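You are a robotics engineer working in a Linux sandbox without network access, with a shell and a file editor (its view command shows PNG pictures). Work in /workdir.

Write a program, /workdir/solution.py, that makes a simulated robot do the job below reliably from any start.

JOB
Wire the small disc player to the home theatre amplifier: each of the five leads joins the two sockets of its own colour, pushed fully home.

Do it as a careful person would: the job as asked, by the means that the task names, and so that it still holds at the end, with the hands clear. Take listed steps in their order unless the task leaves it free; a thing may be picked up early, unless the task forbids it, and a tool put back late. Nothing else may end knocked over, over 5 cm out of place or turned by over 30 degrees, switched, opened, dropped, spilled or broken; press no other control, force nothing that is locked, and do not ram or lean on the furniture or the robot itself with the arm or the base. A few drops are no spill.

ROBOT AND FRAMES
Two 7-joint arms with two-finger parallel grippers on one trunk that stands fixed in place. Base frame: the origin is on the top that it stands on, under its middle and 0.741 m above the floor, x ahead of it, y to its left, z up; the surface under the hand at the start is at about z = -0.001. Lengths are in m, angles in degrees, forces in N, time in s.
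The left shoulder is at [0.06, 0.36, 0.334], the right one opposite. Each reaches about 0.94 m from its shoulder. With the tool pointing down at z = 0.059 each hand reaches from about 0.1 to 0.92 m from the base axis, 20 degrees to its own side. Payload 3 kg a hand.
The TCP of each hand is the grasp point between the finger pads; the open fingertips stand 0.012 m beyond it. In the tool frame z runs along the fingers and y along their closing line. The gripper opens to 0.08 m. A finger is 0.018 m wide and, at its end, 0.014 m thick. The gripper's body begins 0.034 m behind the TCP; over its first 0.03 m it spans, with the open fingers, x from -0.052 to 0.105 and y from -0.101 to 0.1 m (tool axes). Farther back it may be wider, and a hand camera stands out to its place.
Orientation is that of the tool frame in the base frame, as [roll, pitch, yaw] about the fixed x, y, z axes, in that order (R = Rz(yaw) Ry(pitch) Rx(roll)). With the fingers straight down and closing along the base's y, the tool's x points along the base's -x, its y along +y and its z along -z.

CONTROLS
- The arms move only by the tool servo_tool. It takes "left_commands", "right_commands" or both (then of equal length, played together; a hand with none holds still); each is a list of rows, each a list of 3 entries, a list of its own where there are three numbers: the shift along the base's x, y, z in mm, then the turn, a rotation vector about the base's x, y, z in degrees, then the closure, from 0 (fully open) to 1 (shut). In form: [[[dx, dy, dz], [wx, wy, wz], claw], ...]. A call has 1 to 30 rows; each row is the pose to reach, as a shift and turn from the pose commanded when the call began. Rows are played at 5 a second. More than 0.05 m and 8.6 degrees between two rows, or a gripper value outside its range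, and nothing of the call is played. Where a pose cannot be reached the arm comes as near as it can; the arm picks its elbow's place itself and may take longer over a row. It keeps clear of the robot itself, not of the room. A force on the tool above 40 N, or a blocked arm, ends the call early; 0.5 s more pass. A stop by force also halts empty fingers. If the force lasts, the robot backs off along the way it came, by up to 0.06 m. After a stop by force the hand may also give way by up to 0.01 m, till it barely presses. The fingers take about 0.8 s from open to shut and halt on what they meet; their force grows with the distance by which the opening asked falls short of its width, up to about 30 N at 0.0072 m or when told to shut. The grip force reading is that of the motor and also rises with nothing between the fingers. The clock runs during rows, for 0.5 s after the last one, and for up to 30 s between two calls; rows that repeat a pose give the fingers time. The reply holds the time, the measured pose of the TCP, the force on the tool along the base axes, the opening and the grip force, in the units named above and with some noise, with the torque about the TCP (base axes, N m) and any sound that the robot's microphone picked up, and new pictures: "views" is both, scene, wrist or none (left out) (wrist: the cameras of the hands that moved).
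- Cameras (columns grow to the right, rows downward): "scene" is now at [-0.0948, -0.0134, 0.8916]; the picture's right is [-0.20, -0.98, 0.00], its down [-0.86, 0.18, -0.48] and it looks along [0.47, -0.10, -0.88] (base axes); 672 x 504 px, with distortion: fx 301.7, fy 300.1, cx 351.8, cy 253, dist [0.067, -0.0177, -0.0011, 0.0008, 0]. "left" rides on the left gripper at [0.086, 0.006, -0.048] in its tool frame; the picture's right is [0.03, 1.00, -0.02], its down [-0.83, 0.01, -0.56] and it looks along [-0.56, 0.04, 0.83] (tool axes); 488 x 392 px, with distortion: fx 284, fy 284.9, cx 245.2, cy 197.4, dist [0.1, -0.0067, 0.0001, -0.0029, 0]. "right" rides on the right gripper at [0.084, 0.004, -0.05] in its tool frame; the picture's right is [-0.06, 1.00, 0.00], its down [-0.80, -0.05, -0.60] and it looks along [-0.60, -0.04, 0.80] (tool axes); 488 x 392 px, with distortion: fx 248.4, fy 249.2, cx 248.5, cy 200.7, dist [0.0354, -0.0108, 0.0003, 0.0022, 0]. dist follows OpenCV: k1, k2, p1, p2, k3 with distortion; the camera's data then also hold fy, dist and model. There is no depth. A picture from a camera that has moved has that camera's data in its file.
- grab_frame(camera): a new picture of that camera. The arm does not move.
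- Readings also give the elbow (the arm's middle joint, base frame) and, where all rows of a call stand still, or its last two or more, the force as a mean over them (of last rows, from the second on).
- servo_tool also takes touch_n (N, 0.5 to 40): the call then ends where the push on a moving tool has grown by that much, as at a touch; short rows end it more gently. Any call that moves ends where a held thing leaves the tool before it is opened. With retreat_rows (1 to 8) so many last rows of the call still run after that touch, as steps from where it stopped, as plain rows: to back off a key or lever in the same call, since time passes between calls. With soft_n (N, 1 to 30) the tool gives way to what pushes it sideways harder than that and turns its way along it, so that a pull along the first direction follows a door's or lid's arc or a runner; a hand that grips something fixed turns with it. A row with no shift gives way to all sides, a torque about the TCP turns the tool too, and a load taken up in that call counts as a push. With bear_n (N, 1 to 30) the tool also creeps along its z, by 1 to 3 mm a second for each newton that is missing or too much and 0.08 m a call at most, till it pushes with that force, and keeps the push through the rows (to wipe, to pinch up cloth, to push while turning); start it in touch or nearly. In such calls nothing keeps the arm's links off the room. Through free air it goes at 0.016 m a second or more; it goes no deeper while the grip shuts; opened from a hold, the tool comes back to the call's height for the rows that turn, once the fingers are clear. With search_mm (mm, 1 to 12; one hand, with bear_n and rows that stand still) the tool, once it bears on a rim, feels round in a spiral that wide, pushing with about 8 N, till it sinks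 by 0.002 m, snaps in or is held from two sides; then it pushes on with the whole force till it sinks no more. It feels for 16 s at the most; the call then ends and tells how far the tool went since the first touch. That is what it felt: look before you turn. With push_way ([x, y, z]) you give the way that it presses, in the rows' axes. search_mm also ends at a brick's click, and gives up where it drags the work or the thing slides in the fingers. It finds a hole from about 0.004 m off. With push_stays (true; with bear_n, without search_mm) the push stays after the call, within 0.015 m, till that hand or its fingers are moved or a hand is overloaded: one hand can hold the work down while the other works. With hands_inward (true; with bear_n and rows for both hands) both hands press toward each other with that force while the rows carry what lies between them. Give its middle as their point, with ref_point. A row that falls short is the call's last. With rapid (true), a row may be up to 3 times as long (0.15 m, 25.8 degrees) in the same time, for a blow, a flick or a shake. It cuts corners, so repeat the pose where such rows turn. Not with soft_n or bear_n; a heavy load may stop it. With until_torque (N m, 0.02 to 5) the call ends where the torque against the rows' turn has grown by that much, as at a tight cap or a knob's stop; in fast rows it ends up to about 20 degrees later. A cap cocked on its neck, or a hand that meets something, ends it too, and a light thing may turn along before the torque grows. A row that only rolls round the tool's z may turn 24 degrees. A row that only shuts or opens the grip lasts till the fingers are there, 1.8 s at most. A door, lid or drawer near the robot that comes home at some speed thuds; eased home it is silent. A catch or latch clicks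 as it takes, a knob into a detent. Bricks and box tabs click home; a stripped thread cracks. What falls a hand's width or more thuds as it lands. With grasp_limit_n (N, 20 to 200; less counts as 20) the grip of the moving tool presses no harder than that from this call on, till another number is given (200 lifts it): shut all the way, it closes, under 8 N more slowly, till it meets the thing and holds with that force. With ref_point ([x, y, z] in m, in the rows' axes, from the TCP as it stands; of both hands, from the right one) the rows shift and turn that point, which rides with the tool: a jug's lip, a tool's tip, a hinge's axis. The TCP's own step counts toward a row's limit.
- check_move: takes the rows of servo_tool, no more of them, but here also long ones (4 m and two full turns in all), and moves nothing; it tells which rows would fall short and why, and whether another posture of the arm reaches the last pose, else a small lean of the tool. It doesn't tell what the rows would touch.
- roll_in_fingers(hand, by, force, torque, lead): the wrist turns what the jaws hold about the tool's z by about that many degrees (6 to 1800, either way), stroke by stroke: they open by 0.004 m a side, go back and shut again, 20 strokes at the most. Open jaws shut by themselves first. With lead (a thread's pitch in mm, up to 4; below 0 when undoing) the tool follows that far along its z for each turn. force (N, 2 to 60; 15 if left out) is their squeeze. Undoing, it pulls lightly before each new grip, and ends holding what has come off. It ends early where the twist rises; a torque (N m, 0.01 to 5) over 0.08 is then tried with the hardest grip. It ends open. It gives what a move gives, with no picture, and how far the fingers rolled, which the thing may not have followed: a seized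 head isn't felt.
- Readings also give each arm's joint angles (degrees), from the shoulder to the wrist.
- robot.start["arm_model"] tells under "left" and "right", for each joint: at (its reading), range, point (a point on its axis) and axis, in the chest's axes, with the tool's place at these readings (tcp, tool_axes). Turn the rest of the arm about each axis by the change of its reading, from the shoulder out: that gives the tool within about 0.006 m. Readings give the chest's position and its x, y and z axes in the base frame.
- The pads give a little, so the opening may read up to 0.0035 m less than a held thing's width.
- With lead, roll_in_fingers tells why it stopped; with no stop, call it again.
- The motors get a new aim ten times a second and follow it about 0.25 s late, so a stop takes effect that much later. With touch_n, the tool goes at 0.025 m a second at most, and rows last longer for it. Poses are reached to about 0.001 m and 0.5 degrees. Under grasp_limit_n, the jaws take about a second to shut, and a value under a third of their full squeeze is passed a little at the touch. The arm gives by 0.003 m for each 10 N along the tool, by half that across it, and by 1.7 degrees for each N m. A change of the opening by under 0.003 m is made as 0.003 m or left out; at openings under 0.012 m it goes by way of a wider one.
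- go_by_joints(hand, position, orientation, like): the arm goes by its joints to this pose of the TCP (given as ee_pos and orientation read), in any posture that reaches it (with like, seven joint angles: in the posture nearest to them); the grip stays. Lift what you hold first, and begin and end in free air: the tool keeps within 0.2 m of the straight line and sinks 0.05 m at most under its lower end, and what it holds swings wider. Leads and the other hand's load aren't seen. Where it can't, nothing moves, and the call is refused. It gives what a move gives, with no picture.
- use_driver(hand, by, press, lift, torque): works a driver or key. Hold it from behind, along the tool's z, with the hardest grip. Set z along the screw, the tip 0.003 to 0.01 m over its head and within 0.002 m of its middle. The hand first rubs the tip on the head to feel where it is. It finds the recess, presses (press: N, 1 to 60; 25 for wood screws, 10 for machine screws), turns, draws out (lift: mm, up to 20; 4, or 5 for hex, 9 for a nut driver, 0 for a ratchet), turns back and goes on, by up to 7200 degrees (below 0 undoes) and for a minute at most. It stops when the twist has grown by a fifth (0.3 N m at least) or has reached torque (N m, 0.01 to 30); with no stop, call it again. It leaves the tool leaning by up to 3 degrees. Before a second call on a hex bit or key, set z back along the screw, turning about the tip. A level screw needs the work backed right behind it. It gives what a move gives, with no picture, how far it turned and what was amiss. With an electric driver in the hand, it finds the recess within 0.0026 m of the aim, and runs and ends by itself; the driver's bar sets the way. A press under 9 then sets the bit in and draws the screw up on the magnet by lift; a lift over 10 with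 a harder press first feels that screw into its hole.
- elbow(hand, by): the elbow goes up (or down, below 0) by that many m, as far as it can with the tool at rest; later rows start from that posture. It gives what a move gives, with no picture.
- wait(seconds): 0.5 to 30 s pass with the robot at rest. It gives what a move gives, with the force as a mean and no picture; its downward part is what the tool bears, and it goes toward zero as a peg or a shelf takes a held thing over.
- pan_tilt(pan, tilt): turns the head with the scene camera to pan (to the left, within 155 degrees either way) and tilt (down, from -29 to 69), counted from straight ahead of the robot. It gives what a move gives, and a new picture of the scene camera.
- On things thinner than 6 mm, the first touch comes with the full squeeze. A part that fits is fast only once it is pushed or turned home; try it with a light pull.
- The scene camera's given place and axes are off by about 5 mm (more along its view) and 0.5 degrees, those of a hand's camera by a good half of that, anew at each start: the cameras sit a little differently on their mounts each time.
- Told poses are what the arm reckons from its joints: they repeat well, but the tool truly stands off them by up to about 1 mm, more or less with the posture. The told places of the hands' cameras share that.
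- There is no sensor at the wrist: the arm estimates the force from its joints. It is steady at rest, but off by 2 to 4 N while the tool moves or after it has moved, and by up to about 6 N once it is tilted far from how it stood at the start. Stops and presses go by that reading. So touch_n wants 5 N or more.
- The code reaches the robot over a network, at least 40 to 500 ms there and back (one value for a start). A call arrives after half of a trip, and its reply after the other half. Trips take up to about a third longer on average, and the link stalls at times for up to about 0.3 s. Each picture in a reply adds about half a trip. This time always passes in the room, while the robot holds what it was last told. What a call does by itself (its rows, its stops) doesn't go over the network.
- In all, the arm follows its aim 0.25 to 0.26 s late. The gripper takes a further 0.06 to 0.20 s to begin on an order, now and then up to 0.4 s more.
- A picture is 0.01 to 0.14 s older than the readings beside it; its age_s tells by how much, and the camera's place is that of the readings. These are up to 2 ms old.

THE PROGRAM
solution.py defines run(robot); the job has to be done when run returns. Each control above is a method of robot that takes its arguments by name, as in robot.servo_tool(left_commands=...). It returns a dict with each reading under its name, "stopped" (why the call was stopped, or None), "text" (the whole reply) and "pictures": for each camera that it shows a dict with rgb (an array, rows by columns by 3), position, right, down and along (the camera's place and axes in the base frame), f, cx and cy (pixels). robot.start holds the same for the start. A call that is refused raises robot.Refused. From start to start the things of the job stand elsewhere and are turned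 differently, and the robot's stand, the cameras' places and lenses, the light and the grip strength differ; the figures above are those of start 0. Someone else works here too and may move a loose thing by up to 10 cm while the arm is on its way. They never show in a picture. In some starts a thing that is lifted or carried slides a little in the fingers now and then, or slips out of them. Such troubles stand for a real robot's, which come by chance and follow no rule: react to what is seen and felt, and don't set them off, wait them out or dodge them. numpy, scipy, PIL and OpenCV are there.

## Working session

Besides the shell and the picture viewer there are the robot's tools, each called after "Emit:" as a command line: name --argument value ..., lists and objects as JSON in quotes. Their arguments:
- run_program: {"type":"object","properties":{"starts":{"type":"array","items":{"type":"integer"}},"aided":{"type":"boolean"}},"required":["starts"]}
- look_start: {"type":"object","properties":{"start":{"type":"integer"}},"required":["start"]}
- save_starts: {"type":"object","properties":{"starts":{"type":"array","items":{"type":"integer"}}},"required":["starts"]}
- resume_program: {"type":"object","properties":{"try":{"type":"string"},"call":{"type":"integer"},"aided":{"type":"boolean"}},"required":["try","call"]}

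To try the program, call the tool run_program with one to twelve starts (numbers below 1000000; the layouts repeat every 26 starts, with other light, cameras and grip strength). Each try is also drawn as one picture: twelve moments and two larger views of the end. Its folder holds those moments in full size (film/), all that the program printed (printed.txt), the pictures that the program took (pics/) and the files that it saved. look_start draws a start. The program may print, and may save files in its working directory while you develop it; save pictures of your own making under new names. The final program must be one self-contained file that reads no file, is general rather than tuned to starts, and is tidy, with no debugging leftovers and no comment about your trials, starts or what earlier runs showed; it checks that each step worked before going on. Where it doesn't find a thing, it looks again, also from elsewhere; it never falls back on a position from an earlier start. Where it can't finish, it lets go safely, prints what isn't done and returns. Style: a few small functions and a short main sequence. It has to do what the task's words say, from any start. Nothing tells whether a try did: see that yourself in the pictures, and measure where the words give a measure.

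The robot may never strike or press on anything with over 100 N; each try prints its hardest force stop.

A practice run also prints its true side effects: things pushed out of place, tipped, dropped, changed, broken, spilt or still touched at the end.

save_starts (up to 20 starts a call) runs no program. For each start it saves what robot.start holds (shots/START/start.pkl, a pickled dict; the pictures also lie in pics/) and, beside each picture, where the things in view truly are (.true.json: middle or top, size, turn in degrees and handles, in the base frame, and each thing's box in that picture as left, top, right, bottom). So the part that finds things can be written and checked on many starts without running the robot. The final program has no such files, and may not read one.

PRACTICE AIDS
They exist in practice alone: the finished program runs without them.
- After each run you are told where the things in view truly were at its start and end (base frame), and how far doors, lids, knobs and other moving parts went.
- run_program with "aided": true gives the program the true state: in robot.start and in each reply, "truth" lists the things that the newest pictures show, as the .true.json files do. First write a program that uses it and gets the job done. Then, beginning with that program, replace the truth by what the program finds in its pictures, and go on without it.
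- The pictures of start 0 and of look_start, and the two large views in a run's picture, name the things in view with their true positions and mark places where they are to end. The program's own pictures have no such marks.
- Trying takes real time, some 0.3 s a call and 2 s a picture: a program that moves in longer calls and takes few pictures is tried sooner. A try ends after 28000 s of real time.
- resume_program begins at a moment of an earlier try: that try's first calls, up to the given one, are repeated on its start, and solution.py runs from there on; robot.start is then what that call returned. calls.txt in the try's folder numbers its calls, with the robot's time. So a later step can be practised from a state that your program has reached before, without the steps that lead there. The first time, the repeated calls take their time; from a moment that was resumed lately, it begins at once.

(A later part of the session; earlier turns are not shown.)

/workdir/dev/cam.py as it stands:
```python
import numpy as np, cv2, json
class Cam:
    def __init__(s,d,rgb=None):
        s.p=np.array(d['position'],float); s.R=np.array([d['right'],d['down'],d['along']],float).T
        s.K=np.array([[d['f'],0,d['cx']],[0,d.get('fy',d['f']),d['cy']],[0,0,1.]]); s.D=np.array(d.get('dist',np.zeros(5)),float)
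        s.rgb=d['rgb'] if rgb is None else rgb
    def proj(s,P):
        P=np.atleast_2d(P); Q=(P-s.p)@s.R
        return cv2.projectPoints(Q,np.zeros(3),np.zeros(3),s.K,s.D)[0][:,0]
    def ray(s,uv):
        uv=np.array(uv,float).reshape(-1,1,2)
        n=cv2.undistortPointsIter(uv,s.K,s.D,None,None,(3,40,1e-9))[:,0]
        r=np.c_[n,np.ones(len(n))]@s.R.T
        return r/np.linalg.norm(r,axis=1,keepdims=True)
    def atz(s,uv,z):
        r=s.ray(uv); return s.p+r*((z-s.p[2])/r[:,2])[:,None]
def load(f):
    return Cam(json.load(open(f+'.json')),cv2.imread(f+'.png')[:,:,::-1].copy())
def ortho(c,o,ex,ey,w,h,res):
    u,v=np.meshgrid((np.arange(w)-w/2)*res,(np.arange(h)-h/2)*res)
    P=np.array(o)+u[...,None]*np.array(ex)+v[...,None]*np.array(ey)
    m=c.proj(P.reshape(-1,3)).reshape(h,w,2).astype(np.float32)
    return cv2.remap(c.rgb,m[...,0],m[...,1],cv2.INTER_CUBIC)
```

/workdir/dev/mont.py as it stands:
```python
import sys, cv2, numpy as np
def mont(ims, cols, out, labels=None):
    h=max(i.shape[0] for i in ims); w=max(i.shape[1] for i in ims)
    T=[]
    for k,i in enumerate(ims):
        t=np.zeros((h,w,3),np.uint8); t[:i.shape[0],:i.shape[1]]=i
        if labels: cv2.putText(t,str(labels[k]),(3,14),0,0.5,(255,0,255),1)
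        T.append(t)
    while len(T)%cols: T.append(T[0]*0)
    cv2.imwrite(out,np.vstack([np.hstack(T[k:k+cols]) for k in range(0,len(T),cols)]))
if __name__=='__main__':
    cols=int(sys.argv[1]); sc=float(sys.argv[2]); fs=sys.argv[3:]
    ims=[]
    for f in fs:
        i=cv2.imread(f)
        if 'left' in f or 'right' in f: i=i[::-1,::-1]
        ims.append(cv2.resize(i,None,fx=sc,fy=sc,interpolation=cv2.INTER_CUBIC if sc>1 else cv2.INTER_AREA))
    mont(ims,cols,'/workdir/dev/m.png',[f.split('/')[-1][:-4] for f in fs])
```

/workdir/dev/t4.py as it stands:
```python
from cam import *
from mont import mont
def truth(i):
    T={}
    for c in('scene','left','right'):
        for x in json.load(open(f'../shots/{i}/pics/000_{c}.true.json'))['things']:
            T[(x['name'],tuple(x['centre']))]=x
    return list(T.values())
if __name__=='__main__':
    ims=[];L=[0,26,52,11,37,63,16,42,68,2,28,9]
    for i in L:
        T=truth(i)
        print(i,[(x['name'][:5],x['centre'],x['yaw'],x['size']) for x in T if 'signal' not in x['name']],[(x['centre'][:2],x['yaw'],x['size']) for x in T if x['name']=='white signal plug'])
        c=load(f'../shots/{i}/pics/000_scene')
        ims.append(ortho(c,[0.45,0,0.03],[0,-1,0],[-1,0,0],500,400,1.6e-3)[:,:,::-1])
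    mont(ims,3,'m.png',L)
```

View /workdir/dev/m.png

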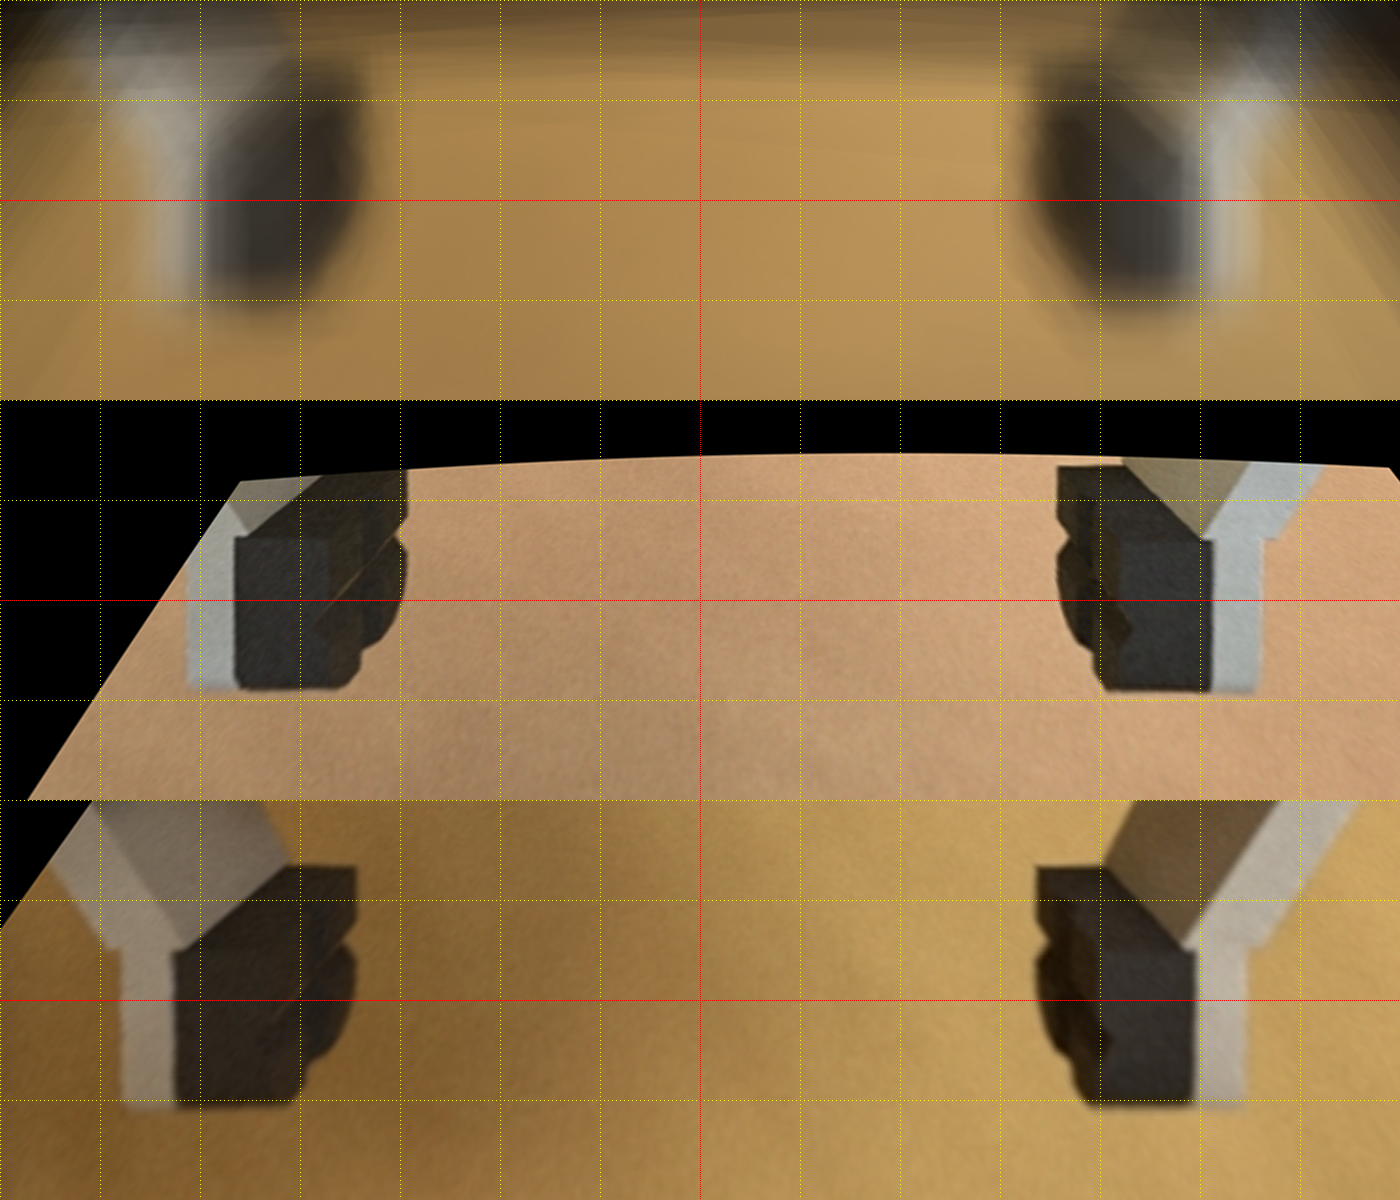

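```bash
mkdir -p /workdir/dev/src && cd /workdir/dev && cat > src/a_head.py <<'EOF'
"""Wire the disc player to the amplifier: five leads, each between the two sockets of its colour.

Both boxes are eased back against the rail behind them, so that they bear the push. Then, plug by
plug: look over the bench, move aside any plug that the next lead would cover, pick a plug up,
measure it and its socket in one picture, push it home and check that it sits flush.

Lengths are in m, angles in degrees, forces in N. A heading is a direction on the bench.
"""
import itertools
from dataclasses import dataclass, field, replace

import cv2
import numpy as np
from scipy import ndimage
from scipy.optimize import linear_sum_assignment
from scipy.spatial import cKDTree
from scipy.spatial.transform import Rotation

COLOURS = ("red", "green", "blue", "yellow", "white")
UP = np.array([0.0, 0.0, 1.0])

# A plug, along its axis from the middle of its coloured body.
BODY_HALF, BODY_RADIUS = 0.013, 0.0058
BOOT_END, BOOT_RADIUS = -0.0228, 0.0033
PIN_END = 0.025
CABLE_RADIUS, CABLE_LENGTH = 0.002, 0.42
AXIS_HEIGHT = 0.0053

# A box, roughly; the spacing and height of its sockets are measured.
SOCKET_PITCH, SOCKET_HEIGHT, DISC_PER_PITCH = 0.039, 0.040, 0.277
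BOX_HALF_WIDTH, BOX_DEPTH, BOX_HEIGHT = 0.135, 0.19, 0.10


class Setback(Exception):
    """A step did not work out; the hand is made free and the bench is looked at anew."""


# ---------------------------------------------------------------- geometry

def along(heading):
    angle = np.radians(heading)
    return np.stack([np.cos(angle), np.sin(angle), np.zeros_like(angle)], axis=-1)


def leftward(heading):
    return along(heading + 90.0)


def heading_of(vector):
    return np.degrees(np.arctan2(vector[..., 1], vector[..., 0]))


def wrapped(angle):
    return (angle + 180.0) % 360.0 - 180.0


def length(vector):
    return np.linalg.norm(vector, axis=-1)


def lattice(*axes):
    """All combinations of the given values, one per row."""
    return np.array(list(itertools.product(*axes)), dtype=float)


def placed(points, origin, heading):
    """Points given as (ahead, left, up) from one or many places and headings, in the base frame."""
    heading = np.asarray(heading, dtype=float)[..., None]
    return (np.asarray(origin)[..., None, :] + points[..., :1] * along(heading)
            + points[..., 1:2] * leftward(heading) + points[..., 2:] * UP)


def tool_rotation(heading, lean):
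    """Fingers down, leaning ahead by `lean`, with the hand's camera behind them."""
    return Rotation.from_euler("yz", [180.0 - lean, heading], degrees=True)


def climb(score, guesses, steps, halvings=5):
    """The parameters with the highest score near the best of the guesses, and that score."""
    guesses = np.atleast_2d(guesses)
    best = guesses[np.argmax(score(guesses))]
    moves = lattice(*[(0, -step, step) if step else (0,) for step in steps])
    for _ in range(12 * halvings):
        scores = score(best + moves)
        best = best + moves[np.argmax(scores)]
        if np.argmax(scores) == 0:
            moves, halvings = moves / 2, halvings - 1
            if halvings == 0:
                break
    return best, float(scores.max())


# ---------------------------------------------------------------- pictures

class View:
    """A picture and the place it was taken from."""

    def __init__(self, picture, correction=0.0):
        self.origin = np.asarray(picture["position"]) + correction
        self.axes = np.array([picture["right"], picture["down"], picture["along"]]).T
        self.focal = picture["f"], picture.get("fy", picture["f"])
        self.centre = picture["cx"], picture["cy"]
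        self.distortion = picture.get("dist", np.zeros(5))
        self.rgb = cv2.GaussianBlur(np.asarray(picture["rgb"], dtype=np.float32), (0, 0), 0.6)

    def pixels(self, points):
        local = ((points - self.origin) @ self.axes).astype(np.float32)
        depth = np.maximum(local[..., 2], 1e-3)
        x, y = np.clip(local[..., 0] / depth, -1.6, 1.6), np.clip(local[..., 1] / depth, -1.3, 1.3)
        k1, k2, p1, p2, k3 = map(float, self.distortion)
        r2 = x * x + y * y
        gain = 1 + r2 * (k1 + r2 * (k2 + r2 * k3))
        column = self.focal[0] * (x * gain + 2 * p1 * x * y + p2 * (r2 + 2 * x * x)) + self.centre[0]
        row = self.focal[1] * (y * gain + 2 * p2 * x * y + p1 * (r2 + 2 * y * y)) + self.centre[1]
        return column, row

    def colour(self, points):
        """The colour seen toward each point; not a number where it is out of the picture."""
        column, row = (np.float32(part).reshape(-1, points.shape[-2]) for part in self.pixels(points))
        seen = cv2.remap(self.rgb, column, row, cv2.INTER_LINEAR, borderValue=(np.nan,) * 3)
        return seen.reshape(points.shape)

    def brightness(self, points):
        return self.colour(points).max(axis=-1)


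def tints(rgb):
    """How red, green, blue, yellow and white each colour is, on a logarithmic scale."""
    r, g, b = np.moveaxis(np.log(rgb + 10.0), -1, 0)
    return np.stack([r - np.maximum(g, b), g - np.maximum(r, b), b - np.maximum(r, g),
                     np.minimum(r, g) - b, np.minimum(np.minimum(r, g), b)], axis=-1)


def contrast(bright, dark):
    """A score for each stretch of an edge, in which no single strong stretch prevails."""
    step = np.nan_to_num(bright - dark) / 40.0
    return np.sign(step) * np.log1p(np.abs(step))


def camera_offset(view, position, rotation, gap):
    """How far the camera sits from its told place (tool axes), by the black pads on the white fingers."""
    half = gap / 2
    side = [(0.009, half + 0.0100, z, 0, 1, 0) for z in np.linspace(-0.005, 0.009, 10)]
    top = [(x, half + 0.0088, -0.0055, 0, 0, -1) for x in np.linspace(-0.005, 0.008, 10)]
    outline = np.array(side + top)
    outline = np.vstack([outline, outline * (1, -1, 1, 1, -1, 1)])
    edge, outward = position + rotation.apply(outline[:, :3]), rotation.apply(outline[:, 3:])

    def score(offsets, reach):
        points = edge - rotation.apply(offsets)[:, None]
        return contrast(view.brightness(points + reach * outward),
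                        view.brightness(points - reach * outward)).mean(axis=1)

    span = np.linspace(-0.0075, 0.0075, 11)
    offset, _ = climb(lambda o: score(o, 0.0015), lattice(span, span, span), [0.001] * 3, 2)
    return climb(lambda o: score(o, 0.0004), offset + lattice(*[span / 5] * 3), [0.0003] * 3, 4)


EOF
cat > src/b_panel.py <<'EOF'
# ---------------------------------------------------------------- socket panels

@dataclass
class Panel:
    """The row of five sockets on a box: its middle socket and the heading into the box."""
    middle: np.ndarray
    heading: float
    pitch: float = SOCKET_PITCH
    colours: tuple = ()
    filled: set = field(default_factory=set)

    def socket(self, colour):
        return self.middle + leftward(self.heading) * self.pitch * (2 - self.colours.index(colour))


def spot_panels(view):
    """The rows of five coloured spots on black in a view from afar, the left one first."""
    cell = 0.003
    x, y = np.meshgrid(np.arange(0.1, 0.9, cell), np.arange(-0.7, 0.7, cell))
    ground = np.stack([x, y, np.full_like(x, SOCKET_HEIGHT - 0.004)], axis=-1)
    level = np.log(np.nan_to_num(view.brightness(ground), nan=255.0) + 10)
    spots = level - ndimage.grey_opening(level, size=13)
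    peaks = (spots == ndimage.maximum_filter(spots, size=7)) & (spots > 0.2)
    candidates = ground[peaks][np.argsort(-spots[peaks])[:150]]
    row = lattice([0], np.linspace(2.5, -2.5, 11), [0])

    def score(poses):
        rgb = view.colour(placed(row * poses[:, 4, None, None], poses[:, :3], poses[:, 3]))
        light, tint = np.log(rgb.max(axis=-1) + 10), tints(rgb[:, 1::2])[..., :4]
        rise = light[:, 1::2] - np.maximum(light[:, :-1:2], light[:, 2::2])
        variety = np.minimum(tint.max(axis=1) - np.median(tint, axis=1), 0.5).mean(axis=1)
        return np.nan_to_num(np.minimum(rise, 0.6).mean(axis=1) + rise.min(axis=1) / 2 + variety)

    headings = np.arange(-75.0, 76.0, 3.0)
    poses = np.array([(*point, heading, SOCKET_PITCH) for point in candidates for heading in headings])
    panels = []
    while len(poses) and len(panels) < 2:
        pose, quality = climb(score, poses, [0.002, 0.002, 0, 1.5, 0.001], 3)
        if quality < 0.6:
            break
        panels.append(Panel(pose[:3], pose[3]))
        poses = poses[length(poses[:, :3] - pose[:3]) > 0.2]
    return sorted(panels, key=lambda panel: -panel.middle @ leftward(panels[0].heading))


def disc_scores(views, poses, reach):
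    """For each pose (middle, heading, pitch), how well the rim of each of the five discs shows."""
    angles = np.radians(np.arange(0, 360, 20))
    rim = np.tile(np.stack([0 * angles, np.cos(angles), np.sin(angles)], axis=-1), (5, 1))
    centres = np.repeat(lattice([0], np.arange(2, -3, -1), [0]), len(angles), axis=0)
    edge = (centres + DISC_PER_PITCH * rim) * poses[:, 4, None, None]
    inner, outer = (placed(edge + side * reach * rim, poses[:, :3], poses[:, 3]) for side in (-1, 1))
    scores = np.mean([contrast(view.brightness(inner), view.brightness(outer)) for view in views], axis=0)
    return scores.reshape(len(poses), 5, -1).mean(axis=2)


def fit_panel(panel, views, doubt):
    """The panel as it shows in near views, looked for within `doubt` of where it was."""
    span = np.arange(-doubt, doubt + 1e-6, 0.004)
    shifts = lattice(span, span, [0], np.linspace(-200, 200, 5) * doubt, [0])
    pose = np.array([*panel.middle, panel.heading, panel.pitch]) + shifts
    for reach, halvings in ((0.004, 1), (0.0015, 2), (0.0006, 4)):
        steps = np.array([1, 1, 1, 700, 0.2 * (len(views) > 1)]) * reach / 2
        pose, _ = climb(lambda poses: disc_scores(views, poses, reach).mean(axis=1), pose, steps, halvings)
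    if np.sort(disc_scores(views, pose[None], 0.0015)[0])[1] < 0.25:
        return None
    return replace(panel, middle=pose[:3], heading=pose[3], pitch=pose[4])


def socket_colours(panel, view):
    """The colours of the sockets from left to right."""
    ring = lattice([0], [-0.005, 0.005], [-0.005, 0.005])
    centres = placed(lattice([0], np.arange(2, -3, -1) * panel.pitch, [0]), panel.middle, panel.heading)
    tint = tints(np.median(view.colour(placed(ring, centres, panel.heading)), axis=1))
    return tuple(COLOURS[k] for k in linear_sum_assignment(np.nan_to_num(tint), maximize=True)[1])


EOF
cat > build.sh <<'EOF'
#!/bin/bash
# build.sh [extra files appended for experiments]
cd /workdir/dev; cat src/*.py > sol.py; cat sol.py "$@" > ../solution.py; python3 -m py_compile ../solution.py; rm -rf ../__pycache__
EOF
chmod +x build.sh; ./build.sh; cat > t6.py <<'EOF'
from sol import *
import glob,pickle,time
from t4 import truth
O=[]
for i in sorted(int(f.split('/')[-2]) for f in glob.glob('../shots/*/start.pkl')):
    d=pickle.load(open(f'../shots/{i}/start.pkl','rb')); s=''
    t=time.time()
    for h in('left','right'):
        o,q=camera_offset(View(d['pictures'][h]),np.array(d[h+'_ee_pos']),Rotation.from_euler('xyz',d[h+'_orientation'],degrees=True),d[h+'_finger_gap'])
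        O.append(o); s+=f' {np.round(o*1000,1)} {q:.2f}'
    t1=time.time()
    P=spot_panels(View(d['pictures']['scene']))
    e=''
    for x in truth(i):
        if 'signal' not in x['name'] and len(P)==2:
            p=P[0 if x['name'][0]=='s' else 1]; f=np.array(x['centre'])-along(x['yaw']+90.)*x['size'][1]/2
            e=f"{np.round((p.middle-f)[:2]*1000)} {p.heading-x['yaw']-90:.0f}"
    print(i,s,len(P),[round(p.heading) for p in P],e,'%.2f %.2f'%(t1-t,time.time()-t1))
print(np.mean(O,0)*1000,np.std(O,0)*1000)
EOF
python3 t6.py
```

```text
0  [ 1.6 -2.1 -0.1] 1.10 [-1.   2.4  3.6] 1.06 2 [0, -6] [13. -5.] -1 0.04 0.05
1  [-2.2  0.9 -2.1] 1.12 [-3.3  2.   5.4] 1.09 2 [-7, -10] [5. 6.] 2 0.04 0.05
2  [ 1.3 -4.2 -0.7] 1.07 [-1.1 -0.3  3.3] 1.33 2 [30, 29] [10.  1.] -2 0.03 0.05
3  [-0.5 -3.   4.6] 1.18 [ 2.2  1.5 -0.6] 1.09 2 [35, 37] [-4.  8.] 1 0.04 0.05
4  [ 1.6  0.5 -2.1] 1.21 [-1.9  0.3  1.3] 1.32 2 [37, 34] [-3. 14.] -1 0.04 0.05
5  [-2.2 -2.1  4.3] 1.12 [ 1.1  2.2 -6.7] 1.02 2 [-3, 2] [1. 1.] -2 0.04 0.04
6  [ 0.2 -2.5 -4.1] 0.98 [ 3.5  0.  -2.8] 0.81 2 [4, 3] [ 19. -10.] 1 0.04 0.04
7  [ 3.9 -2.   0.6] 0.89 [0.1 1.8 1.9] 1.09 2 [-3, -3] [12.  5.] -3 0.04 0.05
8  [ 0.5 -0.1  1.1] 0.97 [-2.5  2.4 -4.8] 1.16 2 [-1, 0] [1. 3.] -2 0.04 0.04
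9  [ 4.2 -0.9 -4.9] 1.18 [-2.6  2.1  0.5] 1.21 2 [-16, -11] [4. 3.] 1 0.04 0.04
10  [ 0.3 -0.6  0.2] 1.13 [ 0.6 -1.9 -2.2] 1.08 2 [7, 4] [-5.  3.] 4 0.03 0.04
11  [ 1.5 -1.3  1.5] 1.01 [-1.6  1.5  0.6] 0.84 2 [-18, 7] [-12. -42.] -0 0.04 0.05
12  [ 4.3 -1.7 -7. ] 1.07 [-1.2 -0.5  1.1] 1.16 2 [0, -8] [  6. -34.] -1 0.04 0.05
13  [-1.3 -0.  -0.4] 1.11 [ 1.3  1.  -1.5] 1.05 2 [17, 11] [ 4. -6.] 5 0.04 0.04
14  [ 1.2 -1.4 -1.9] 1.03 [ 2.8  1.  -2.6] 1.03 2 [-1, -2] [ -4. -29.] -1 0.04 0.04
15  [-0.6  0.2  0.3] 1.08 [-0.1  0.4  1.5] 1.04 2 [13, 15] [15.  6.] 0 0.04 0.04
16  [ 0.3 -0.2 -0.8] 1.09 [ 1.8  0.5 -4.8] 1.08 2 [-1, 11] [ 10. -28.] 4 0.04 0.04
17  [ 3.4  0.9 -2.1] 1.06 [-0.  -0.5 -2.4] 1.15 2 [3, 4] [14. -6.] -1 0.04 0.05
18  [ 9.2  0.8 -9.1] 0.90 [ 1.6  2.7 -4.3] 0.98 2 [13, 9] [17. -6.] -0 0.04 0.04
19  [ 4.6  0.3 -8.5] 1.20 [-0.3  4.8  1.9] 1.17 2 [4, -1] [  4. -40.] 4 0.04 0.04
20  [0.8 0.1 0.4] 1.08 [2.3 0.  0.4] 1.15 2 [11, 10] [  1. -42.] 2 0.03 0.04
21  [-6.3 -2.5  4.8] 1.05 [-4.1  1.9  1.4] 1.21 2 [16, 16] [  9. -32.] 6 0.04 0.04
22  [ 0.8  3.1 -2.3] 0.84 [-0.7 -0.9 -2.3] 1.06 2 [11, 12] [  4. -22.] 6 0.04 0.04
23  [ 1.9 -2.9 -2.8] 1.13 [ 0.9  1.7 -1.1] 1.24 2 [1, -11] [ -3. -34.] 5 0.04 0.05
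24  [ 2.4 -3.8 -5.1] 1.11 [-0.4 -1.2  1.6] 1.08 2 [4, 8] [14. 10.] -4 0.03 0.05
25  [-0.6  1.  -1.8] 1.06 [ 2.4  3.5 -4.9] 1.17 2 [-8, -11] [ 0. -6.] -1 0.04 0.05
26  [1.1 0.3 0.9] 0.88 [ 3.6  4.4 -5.7] 1.07 2 [-2, -3] [20. -7.] 2 0.04 0.04
28  [ 2.9  0.5 -8.1] 1.27 [-0.3 -1.1  2.9] 1.30 2 [32, 29] [ 11. -30.] 4 0.04 0.05
37  [ 0.9 -0.7 -3.7] 1.15 [ 3.4  1.7 -8.4] 1.11 2 [-19, 6] [ 7. 10.] 0 0.04 0.04
42  [ 1.6  0.7 -1.6] 1.14 [0.3 2.4 0.1] 1.06 2 [-4, 12] [ -6. -27.] 1 0.04 0.05
52  [ 1.  -1.8  2.2] 0.96 [-0.2 -0.6  3.4] 0.94 2 [0, -9] [ 8. 12.] -4 0.04 0.04
63  [-2.7 -0.5  2.2] 1.11 [ 2.2 -3.3 -5.8] 1.14 2 [-16, 4] [-3.  2.] -2 0.04 0.05
68  [-5.6  0.7  3.2] 0.96 [1.  1.4 2.8] 1.11 2 [0, 9] [ -4. -37.] 5 0.04 0.05
[ 0.59166667  0.13049242 -1.06420455] [2.46507742 1.88144993 3.48779656]
```

```bash
cd /workdir; ls; ls dev dev/src runs; cat dev/build.sh; cat dev/src/a_head.py
```

```text
dev
pics
runs
shots
solution.py
start0
dev:
base.py
build.sh
cam.py
m.png
m0.png
m1.png
m2.png
mont.py
sol.py
src
t1.py
t2.py
t3.py
t4.py
t5.py
t6.py

dev/src:
a_head.py
b_panel.py

runs:
003_start0
004_start0
005_start0
007_start11
007_start16
008_start11
008_start16
009_start11
009_start16
#!/bin/bash
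# build.sh [extra files appended for experiments]
cd /workdir/dev; cat src/*.py > sol.py; cat sol.py "$@" > ../solution.py; python3 -m py_compile ../solution.py; rm -rf ../__pycache__
"""Wire the disc player to the amplifier: five leads, each between the two sockets of its colour.

Both boxes are eased back against the rail behind them, so that they bear the push. Then, plug by
plug: look over the bench, move aside any plug that the next lead would cover, pick a plug up,
measure it and its socket in one picture, push it home and check that it sits flush.

Lengths are in m, angles in degrees, forces in N. A heading is a direction on the bench.
"""
import itertools
from dataclasses import dataclass, field, replace

import cv2
import numpy as np
from scipy import ndimage
from scipy.optimize import linear_sum_assignment
from scipy.spatial import cKDTree
from scipy.spatial.transform import Rotation

COLOURS = ("red", "green", "blue", "yellow", "white")
UP = np.array([0.0, 0.0, 1.0])

# A plug, along its axis from the middle of its coloured body.
BODY_HALF, BODY_RADIUS = 0.013, 0.0058
BOOT_END, BOOT_RADIUS = -0.0228, 0.0033
PIN_END = 0.025
CABLE_RADIUS, CABLE_LENGTH = 0.002, 0.42
AXIS_HEIGHT = 0.0053

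# A box, roughly; the spacing and height of its sockets are measured.
SOCKET_PITCH, SOCKET_HEIGHT, DISC_PER_PITCH = 0.039, 0.040, 0.277
BOX_HALF_WIDTH, BOX_DEPTH, BOX_HEIGHT = 0.135, 0.19, 0.10


class Setback(Exception):
    """A step did not work out; the hand is made free and the bench is looked at anew."""


# ---------------------------------------------------------------- geometry

def along(heading):
    angle = np.radians(heading)
    return np.stack([np.cos(angle), np.sin(angle), np.zeros_like(angle)], axis=-1)


def leftward(heading):
    return along(heading + 90.0)


def heading_of(vector):
    return np.degrees(np.arctan2(vector[..., 1], vector[..., 0]))


def wrapped(angle):
    return (angle + 180.0) % 360.0 - 180.0


def length(vector):
    return np.linalg.norm(vector, axis=-1)


def lattice(*axes):
    """All combinations of the given values, one per row."""
    return np.array(list(itertools.product(*axes)), dtype=float)


def placed(points, origin, heading):
    """Points given as (ahead, left, up) from one or many places and headings, in the base frame."""
    heading = np.asarray(heading, dtype=float)[..., None]
    return (np.asarray(origin)[..., None, :] + points[..., :1] * along(heading)
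            + points[..., 1:2] * leftward(heading) + points[..., 2:] * UP)


def tool_rotation(heading, lean):
    """Fingers down, leaning ahead by `lean`, with the hand's camera behind them."""
    return Rotation.from_euler("yz", [180.0 - lean, heading], degrees=True)


def climb(score, guesses, steps, halvings=5):
    """The parameters with the highest score near the best of the guesses, and that score."""
    guesses = np.atleast_2d(guesses)
    best = guesses[np.argmax(score(guesses))]
    moves = lattice(*[(0, -step, step) if step else (0,) for step in steps])
    for _ in range(12 * halvings):
        scores = score(best + moves)
        best = best + moves[np.argmax(scores)]
        if np.argmax(scores) == 0:
            moves, halvings = moves / 2, halvings - 1
            if halvings == 0:
                break
    return best, float(scores.max())


# ---------------------------------------------------------------- pictures

class View:
    """A picture and the place it was taken from."""

    def __init__(self, picture, correction=0.0):
        self.origin = np.asarray(picture["position"]) + correction
        self.axes = np.array([picture["right"], picture["down"], picture["along"]]).T
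        self.focal = picture["f"], picture.get("fy", picture["f"])
        self.centre = picture["cx"], picture["cy"]
        self.distortion = picture.get("dist", np.zeros(5))
        self.rgb = cv2.GaussianBlur(np.asarray(picture["rgb"], dtype=np.float32), (0, 0), 0.6)

    def pixels(self, points):
        local = ((points - self.origin) @ self.axes).astype(np.float32)
        depth = np.maximum(local[..., 2], 1e-3)
        x, y = np.clip(local[..., 0] / depth, -1.6, 1.6), np.clip(local[..., 1] / depth, -1.3, 1.3)
        k1, k2, p1, p2, k3 = map(float, self.distortion)
        r2 = x * x + y * y
        gain = 1 + r2 * (k1 + r2 * (k2 + r2 * k3))
        column = self.focal[0] * (x * gain + 2 * p1 * x * y + p2 * (r2 + 2 * x * x)) + self.centre[0]
        row = self.focal[1] * (y * gain + 2 * p2 * x * y + p1 * (r2 + 2 * y * y)) + self.centre[1]
        return column, row

    def colour(self, points):
        """The colour seen toward each point; not a number where it is out of the picture."""
        column, row = (np.float32(part).reshape(-1, points.shape[-2]) for part in self.pixels(points))
        seen = cv2.remap(self.rgb, column, row, cv2.INTER_LINEAR, borderValue=(np.nan,) * 3)
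        return seen.reshape(points.shape)

    def brightness(self, points):
        return self.colour(points).max(axis=-1)


def tints(rgb):
    """How red, green, blue, yellow and white each colour is, on a logarithmic scale."""
    r, g, b = np.moveaxis(np.log(rgb + 10.0), -1, 0)
    return np.stack([r - np.maximum(g, b), g - np.maximum(r, b), b - np.maximum(r, g),
                     np.minimum(r, g) - b, np.minimum(np.minimum(r, g), b)], axis=-1)


def contrast(bright, dark):
    """A score for each stretch of an edge, in which no single strong stretch prevails."""
    step = np.nan_to_num(bright - dark) / 40.0
    return np.sign(step) * np.log1p(np.abs(step))


def camera_offset(view, position, rotation, gap):
    """How far the camera sits from its told place (tool axes), by the black pads on the white fingers."""
    half = gap / 2
    side = [(0.009, half + 0.0100, z, 0, 1, 0) for z in np.linspace(-0.005, 0.009, 10)]
    top = [(x, half + 0.0088, -0.0055, 0, 0, -1) for x in np.linspace(-0.005, 0.008, 10)]
    outline = np.array(side + top)
    outline = np.vstack([outline, outline * (1, -1, 1, 1, -1, 1)])
    edge, outward = position + rotation.apply(outline[:, :3]), rotation.apply(outline[:, 3:])

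    def score(offsets, reach):
        points = edge - rotation.apply(offsets)[:, None]
        return contrast(view.brightness(points + reach * outward),
                        view.brightness(points - reach * outward)).mean(axis=1)

    span = np.linspace(-0.0075, 0.0075, 11)
    offset, _ = climb(lambda o: score(o, 0.0015), lattice(span, span, span), [0.001] * 3, 2)
    return climb(lambda o: score(o, 0.0004), offset + lattice(*[span / 5] * 3), [0.0003] * 3, 4)
```

```bash
cd /workdir; cat dev/src/b_panel.py; cat dev/base.py; cat dev/cam.py; cat dev/mont.py; cat dev/t4.py; cat dev/t6.py
```

```text
# ---------------------------------------------------------------- socket panels

@dataclass
class Panel:
    """The row of five sockets on a box: its middle socket and the heading into the box."""
    middle: np.ndarray
    heading: float
    pitch: float = SOCKET_PITCH
    colours: tuple = ()
    filled: set = field(default_factory=set)

    def socket(self, colour):
        return self.middle + leftward(self.heading) * self.pitch * (2 - self.colours.index(colour))


def spot_panels(view):
    """The rows of five coloured spots on black in a view from afar, the left one first."""
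    cell = 0.003
    x, y = np.meshgrid(np.arange(0.1, 0.9, cell), np.arange(-0.7, 0.7, cell))
    ground = np.stack([x, y, np.full_like(x, SOCKET_HEIGHT - 0.004)], axis=-1)
    level = np.log(np.nan_to_num(view.brightness(ground), nan=255.0) + 10)
    spots = level - ndimage.grey_opening(level, size=13)
    peaks = (spots == ndimage.maximum_filter(spots, size=7)) & (spots > 0.2)
    candidates = ground[peaks][np.argsort(-spots[peaks])[:150]]
    row = lattice([0], np.linspace(2.5, -2.5, 11), [0])

    def score(poses):
        rgb = view.colour(placed(row * poses[:, 4, None, None], poses[:, :3], poses[:, 3]))
        light, tint = np.log(rgb.max(axis=-1) + 10), tints(rgb[:, 1::2])[..., :4]
        rise = light[:, 1::2] - np.maximum(light[:, :-1:2], light[:, 2::2])
        variety = np.minimum(tint.max(axis=1) - np.median(tint, axis=1), 0.5).mean(axis=1)
        return np.nan_to_num(np.minimum(rise, 0.6).mean(axis=1) + rise.min(axis=1) / 2 + variety)

    headings = np.arange(-75.0, 76.0, 3.0)
    poses = np.array([(*point, heading, SOCKET_PITCH) for point in candidates for heading in headings])
    panels = []
    while len(poses) and len(panels) < 2:
        pose, quality = climb(score, poses, [0.002, 0.002, 0, 1.5, 0.001], 3)
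        if quality < 0.6:
            break
        panels.append(Panel(pose[:3], pose[3]))
        poses = poses[length(poses[:, :3] - pose[:3]) > 0.2]
    return sorted(panels, key=lambda panel: -panel.middle @ leftward(panels[0].heading))


def disc_scores(views, poses, reach):
    """For each pose (middle, heading, pitch), how well the rim of each of the five discs shows."""
    angles = np.radians(np.arange(0, 360, 20))
    rim = np.tile(np.stack([0 * angles, np.cos(angles), np.sin(angles)], axis=-1), (5, 1))
    centres = np.repeat(lattice([0], np.arange(2, -3, -1), [0]), len(angles), axis=0)
    edge = (centres + DISC_PER_PITCH * rim) * poses[:, 4, None, None]
    inner, outer = (placed(edge + side * reach * rim, poses[:, :3], poses[:, 3]) for side in (-1, 1))
    scores = np.mean([contrast(view.brightness(inner), view.brightness(outer)) for view in views], axis=0)
    return scores.reshape(len(poses), 5, -1).mean(axis=2)


def fit_panel(panel, views, doubt):
    """The panel as it shows in near views, looked for within `doubt` of where it was."""
    span = np.arange(-doubt, doubt + 1e-6, 0.004)
    shifts = lattice(span, span, [0], np.linspace(-200, 200, 5) * doubt, [0])
    pose = np.array([*panel.middle, panel.heading, panel.pitch]) + shifts
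    for reach, halvings in ((0.004, 1), (0.0015, 2), (0.0006, 4)):
        steps = np.array([1, 1, 1, 700, 0.2 * (len(views) > 1)]) * reach / 2
        pose, _ = climb(lambda poses: disc_scores(views, poses, reach).mean(axis=1), pose, steps, halvings)
    if np.sort(disc_scores(views, pose[None], 0.0015)[0])[1] < 0.25:
        return None
    return replace(panel, middle=pose[:3], heading=pose[3], pitch=pose[4])


def socket_colours(panel, view):
    """The colours of the sockets from left to right."""
    ring = lattice([0], [-0.005, 0.005], [-0.005, 0.005])
    centres = placed(lattice([0], np.arange(2, -3, -1) * panel.pitch, [0]), panel.middle, panel.heading)
    tint = tints(np.median(view.colour(placed(ring, centres, panel.heading)), axis=1))
    return tuple(COLOURS[k] for k in linear_sum_assignment(np.nan_to_num(tint), maximize=True)[1])


import numpy as np, cv2, pickle, json, os, time
from scipy.spatial.transform import Rotation as Rot

def tool_rot(heading, tilt=0.0, flip=False):
    """heading deg: direction of 'forward'; tilt deg: fingers lean forward"""
    R = Rot.from_euler('z', heading, degrees=True) * Rot.from_euler('y', -tilt, degrees=True) * Rot.from_matrix([[-1,0,0],[0,1,0],[0,0,-1]])
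    if flip: R = R*Rot.from_euler('z',180,degrees=True)
    return R

class Bot:
    def __init__(s, robot):
        s.r=robot; s.last=robot.start
        s.p={h:np.array(s.last[h+'_ee_pos']) for h in('left','right')}
        s.R={h:Rot.from_euler('xyz',s.last[h+'_orientation'],degrees=True) for h in('left','right')}
        s.c={h:0.0 if s.last[h+'_grasp_force']<5 else 1.0 for h in('left','right')}
        s.n=0
    def move(s,h,p=None,R=None,c=None,step=0.04,views=None,hold=0,**kw):
        p=s.p[h] if p is None else np.array(p,float); R=s.R[h] if R is None else R; c=s.c[h] if c is None else c
        d=p-s.p[h]; w=(R*s.R[h].inv()).as_rotvec(degrees=True)
        n=int(max(1,np.ceil(np.linalg.norm(d)/step),np.ceil(np.linalg.norm(w)/8)))
        rows=[[list(d*1000*k/n),list(w*k/n),c] for k in range(1,n+1)]
        rows+=rows[-1:]*hold
        if views: kw['views']=views
        t=time.time()
        r=s.r.servo_tool(**{h+'_commands':rows},**kw)
        s.last=r; s.p[h]=p; s.R[h]=R; s.c[h]=c
        print(h,'t',r['t'],'real %.1f'%(time.time()-t),'cmd',np.round(p,4),'pos',r[h+'_ee_pos'],r[h+'_orientation'],'F',r[h+'_wrist_force'],'T',r[h+'_torque'],'gap',r[h+'_finger_gap'],r[h+'_grasp_force'],r['stopped'])
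        if r['stopped'] or np.linalg.norm(p-r[h+'_ee_pos'])>0.01: print('   >>',[l for l in r['text'].split('\n') if not l.startswith(('left_','right_','chest','head','t:'))])
        print('      q',r[h+'_joint angles'],r[h+'_elbow'],[ (k,r[k]) for k in r if not k.startswith(('left','right','chest','head','t','pictures','stopped'))])
        if r['stopped']:
            s.p[h]=np.array(r[h+'_ee_pos']); s.R[h]=Rot.from_euler('xyz',r[h+'_orientation'],degrees=True)
        return r
    def pic(s,cam):
        r=s.r.grab_frame(camera=cam)
        return r
import numpy as np, cv2, json
class Cam:
    def __init__(s,d,rgb=None):
        s.p=np.array(d['position'],float); s.R=np.array([d['right'],d['down'],d['along']],float).T
        s.K=np.array([[d['f'],0,d['cx']],[0,d.get('fy',d['f']),d['cy']],[0,0,1.]]); s.D=np.array(d.get('dist',np.zeros(5)),float)
        s.rgb=d['rgb'] if rgb is None else rgb
    def proj(s,P):
        P=np.atleast_2d(P); Q=(P-s.p)@s.R
        return cv2.projectPoints(Q,np.zeros(3),np.zeros(3),s.K,s.D)[0][:,0]
    def ray(s,uv):
        uv=np.array(uv,float).reshape(-1,1,2)
        n=cv2.undistortPointsIter(uv,s.K,s.D,None,None,(3,40,1e-9))[:,0]
        r=np.c_[n,np.ones(len(n))]@s.R.T
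        return r/np.linalg.norm(r,axis=1,keepdims=True)
    def atz(s,uv,z):
        r=s.ray(uv); return s.p+r*((z-s.p[2])/r[:,2])[:,None]
def load(f):
    return Cam(json.load(open(f+'.json')),cv2.imread(f+'.png')[:,:,::-1].copy())
def ortho(c,o,ex,ey,w,h,res):
    u,v=np.meshgrid((np.arange(w)-w/2)*res,(np.arange(h)-h/2)*res)
    P=np.array(o)+u[...,None]*np.array(ex)+v[...,None]*np.array(ey)
    m=c.proj(P.reshape(-1,3)).reshape(h,w,2).astype(np.float32)
    return cv2.remap(c.rgb,m[...,0],m[...,1],cv2.INTER_CUBIC)
import sys, cv2, numpy as np
def mont(ims, cols, out, labels=None):
    h=max(i.shape[0] for i in ims); w=max(i.shape[1] for i in ims)
    T=[]
    for k,i in enumerate(ims):
        t=np.zeros((h,w,3),np.uint8); t[:i.shape[0],:i.shape[1]]=i
        if labels: cv2.putText(t,str(labels[k]),(3,14),0,0.5,(255,0,255),1)
        T.append(t)
    while len(T)%cols: T.append(T[0]*0)
    cv2.imwrite(out,np.vstack([np.hstack(T[k:k+cols]) for k in range(0,len(T),cols)]))
if __name__=='__main__':
    cols=int(sys.argv[1]); sc=float(sys.argv[2]); fs=sys.argv[3:]
    ims=[]
    for f in fs:
        i=cv2.imread(f)
        if 'left' in f or 'right' in f: i=i[::-1,::-1]
        ims.append(cv2.resize(i,None,fx=sc,fy=sc,interpolation=cv2.INTER_CUBIC if sc>1 else cv2.INTER_AREA))
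    mont(ims,cols,'/workdir/dev/m.png',[f.split('/')[-1][:-4] for f in fs])
from cam import *
from mont import mont
def truth(i):
    T={}
    for c in('scene','left','right'):
        for x in json.load(open(f'../shots/{i}/pics/000_{c}.true.json'))['things']:
            T[(x['name'],tuple(x['centre']))]=x
    return list(T.values())
if __name__=='__main__':
    ims=[];L=[0,26,52,11,37,63,16,42,68,2,28,9]
    for i in L:
        T=truth(i)
        print(i,[(x['name'][:5],x['centre'],x['yaw'],x['size']) for x in T if 'signal' not in x['name']],[(x['centre'][:2],x['yaw'],x['size']) for x in T if x['name']=='white signal plug'])
        c=load(f'../shots/{i}/pics/000_scene')
        ims.append(ortho(c,[0.45,0,0.03],[0,-1,0],[-1,0,0],500,400,1.6e-3)[:,:,::-1])
    mont(ims,3,'m.png',L)
from sol import *
import glob,pickle,time
from t4 import truth
O=[]
for i in sorted(int(f.split('/')[-2]) for f in glob.glob('../shots/*/start.pkl')):
    d=pickle.load(open(f'../shots/{i}/start.pkl','rb')); s=''
    t=time.time()
    for h in('left','right'):
        o,q=camera_offset(View(d['pictures'][h]),np.array(d[h+'_ee_pos']),Rotation.from_euler('xyz',d[h+'_orientation'],degrees=True),d[h+'_finger_gap'])
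        O.append(o); s+=f' {np.round(o*1000,1)} {q:.2f}'
    t1=time.time()
    P=spot_panels(View(d['pictures']['scene']))
    e=''
    for x in truth(i):
        if 'signal' not in x['name'] and len(P)==2:
            p=P[0 if x['name'][0]=='s' else 1]; f=np.array(x['centre'])-along(x['yaw']+90.)*x['size'][1]/2
            e=f"{np.round((p.middle-f)[:2]*1000)} {p.heading-x['yaw']-90:.0f}"
    print(i,s,len(P),[round(p.heading) for p in P],e,'%.2f %.2f'%(t1-t,time.time()-t1))
print(np.mean(O,0)*1000,np.std(O,0)*1000)
```

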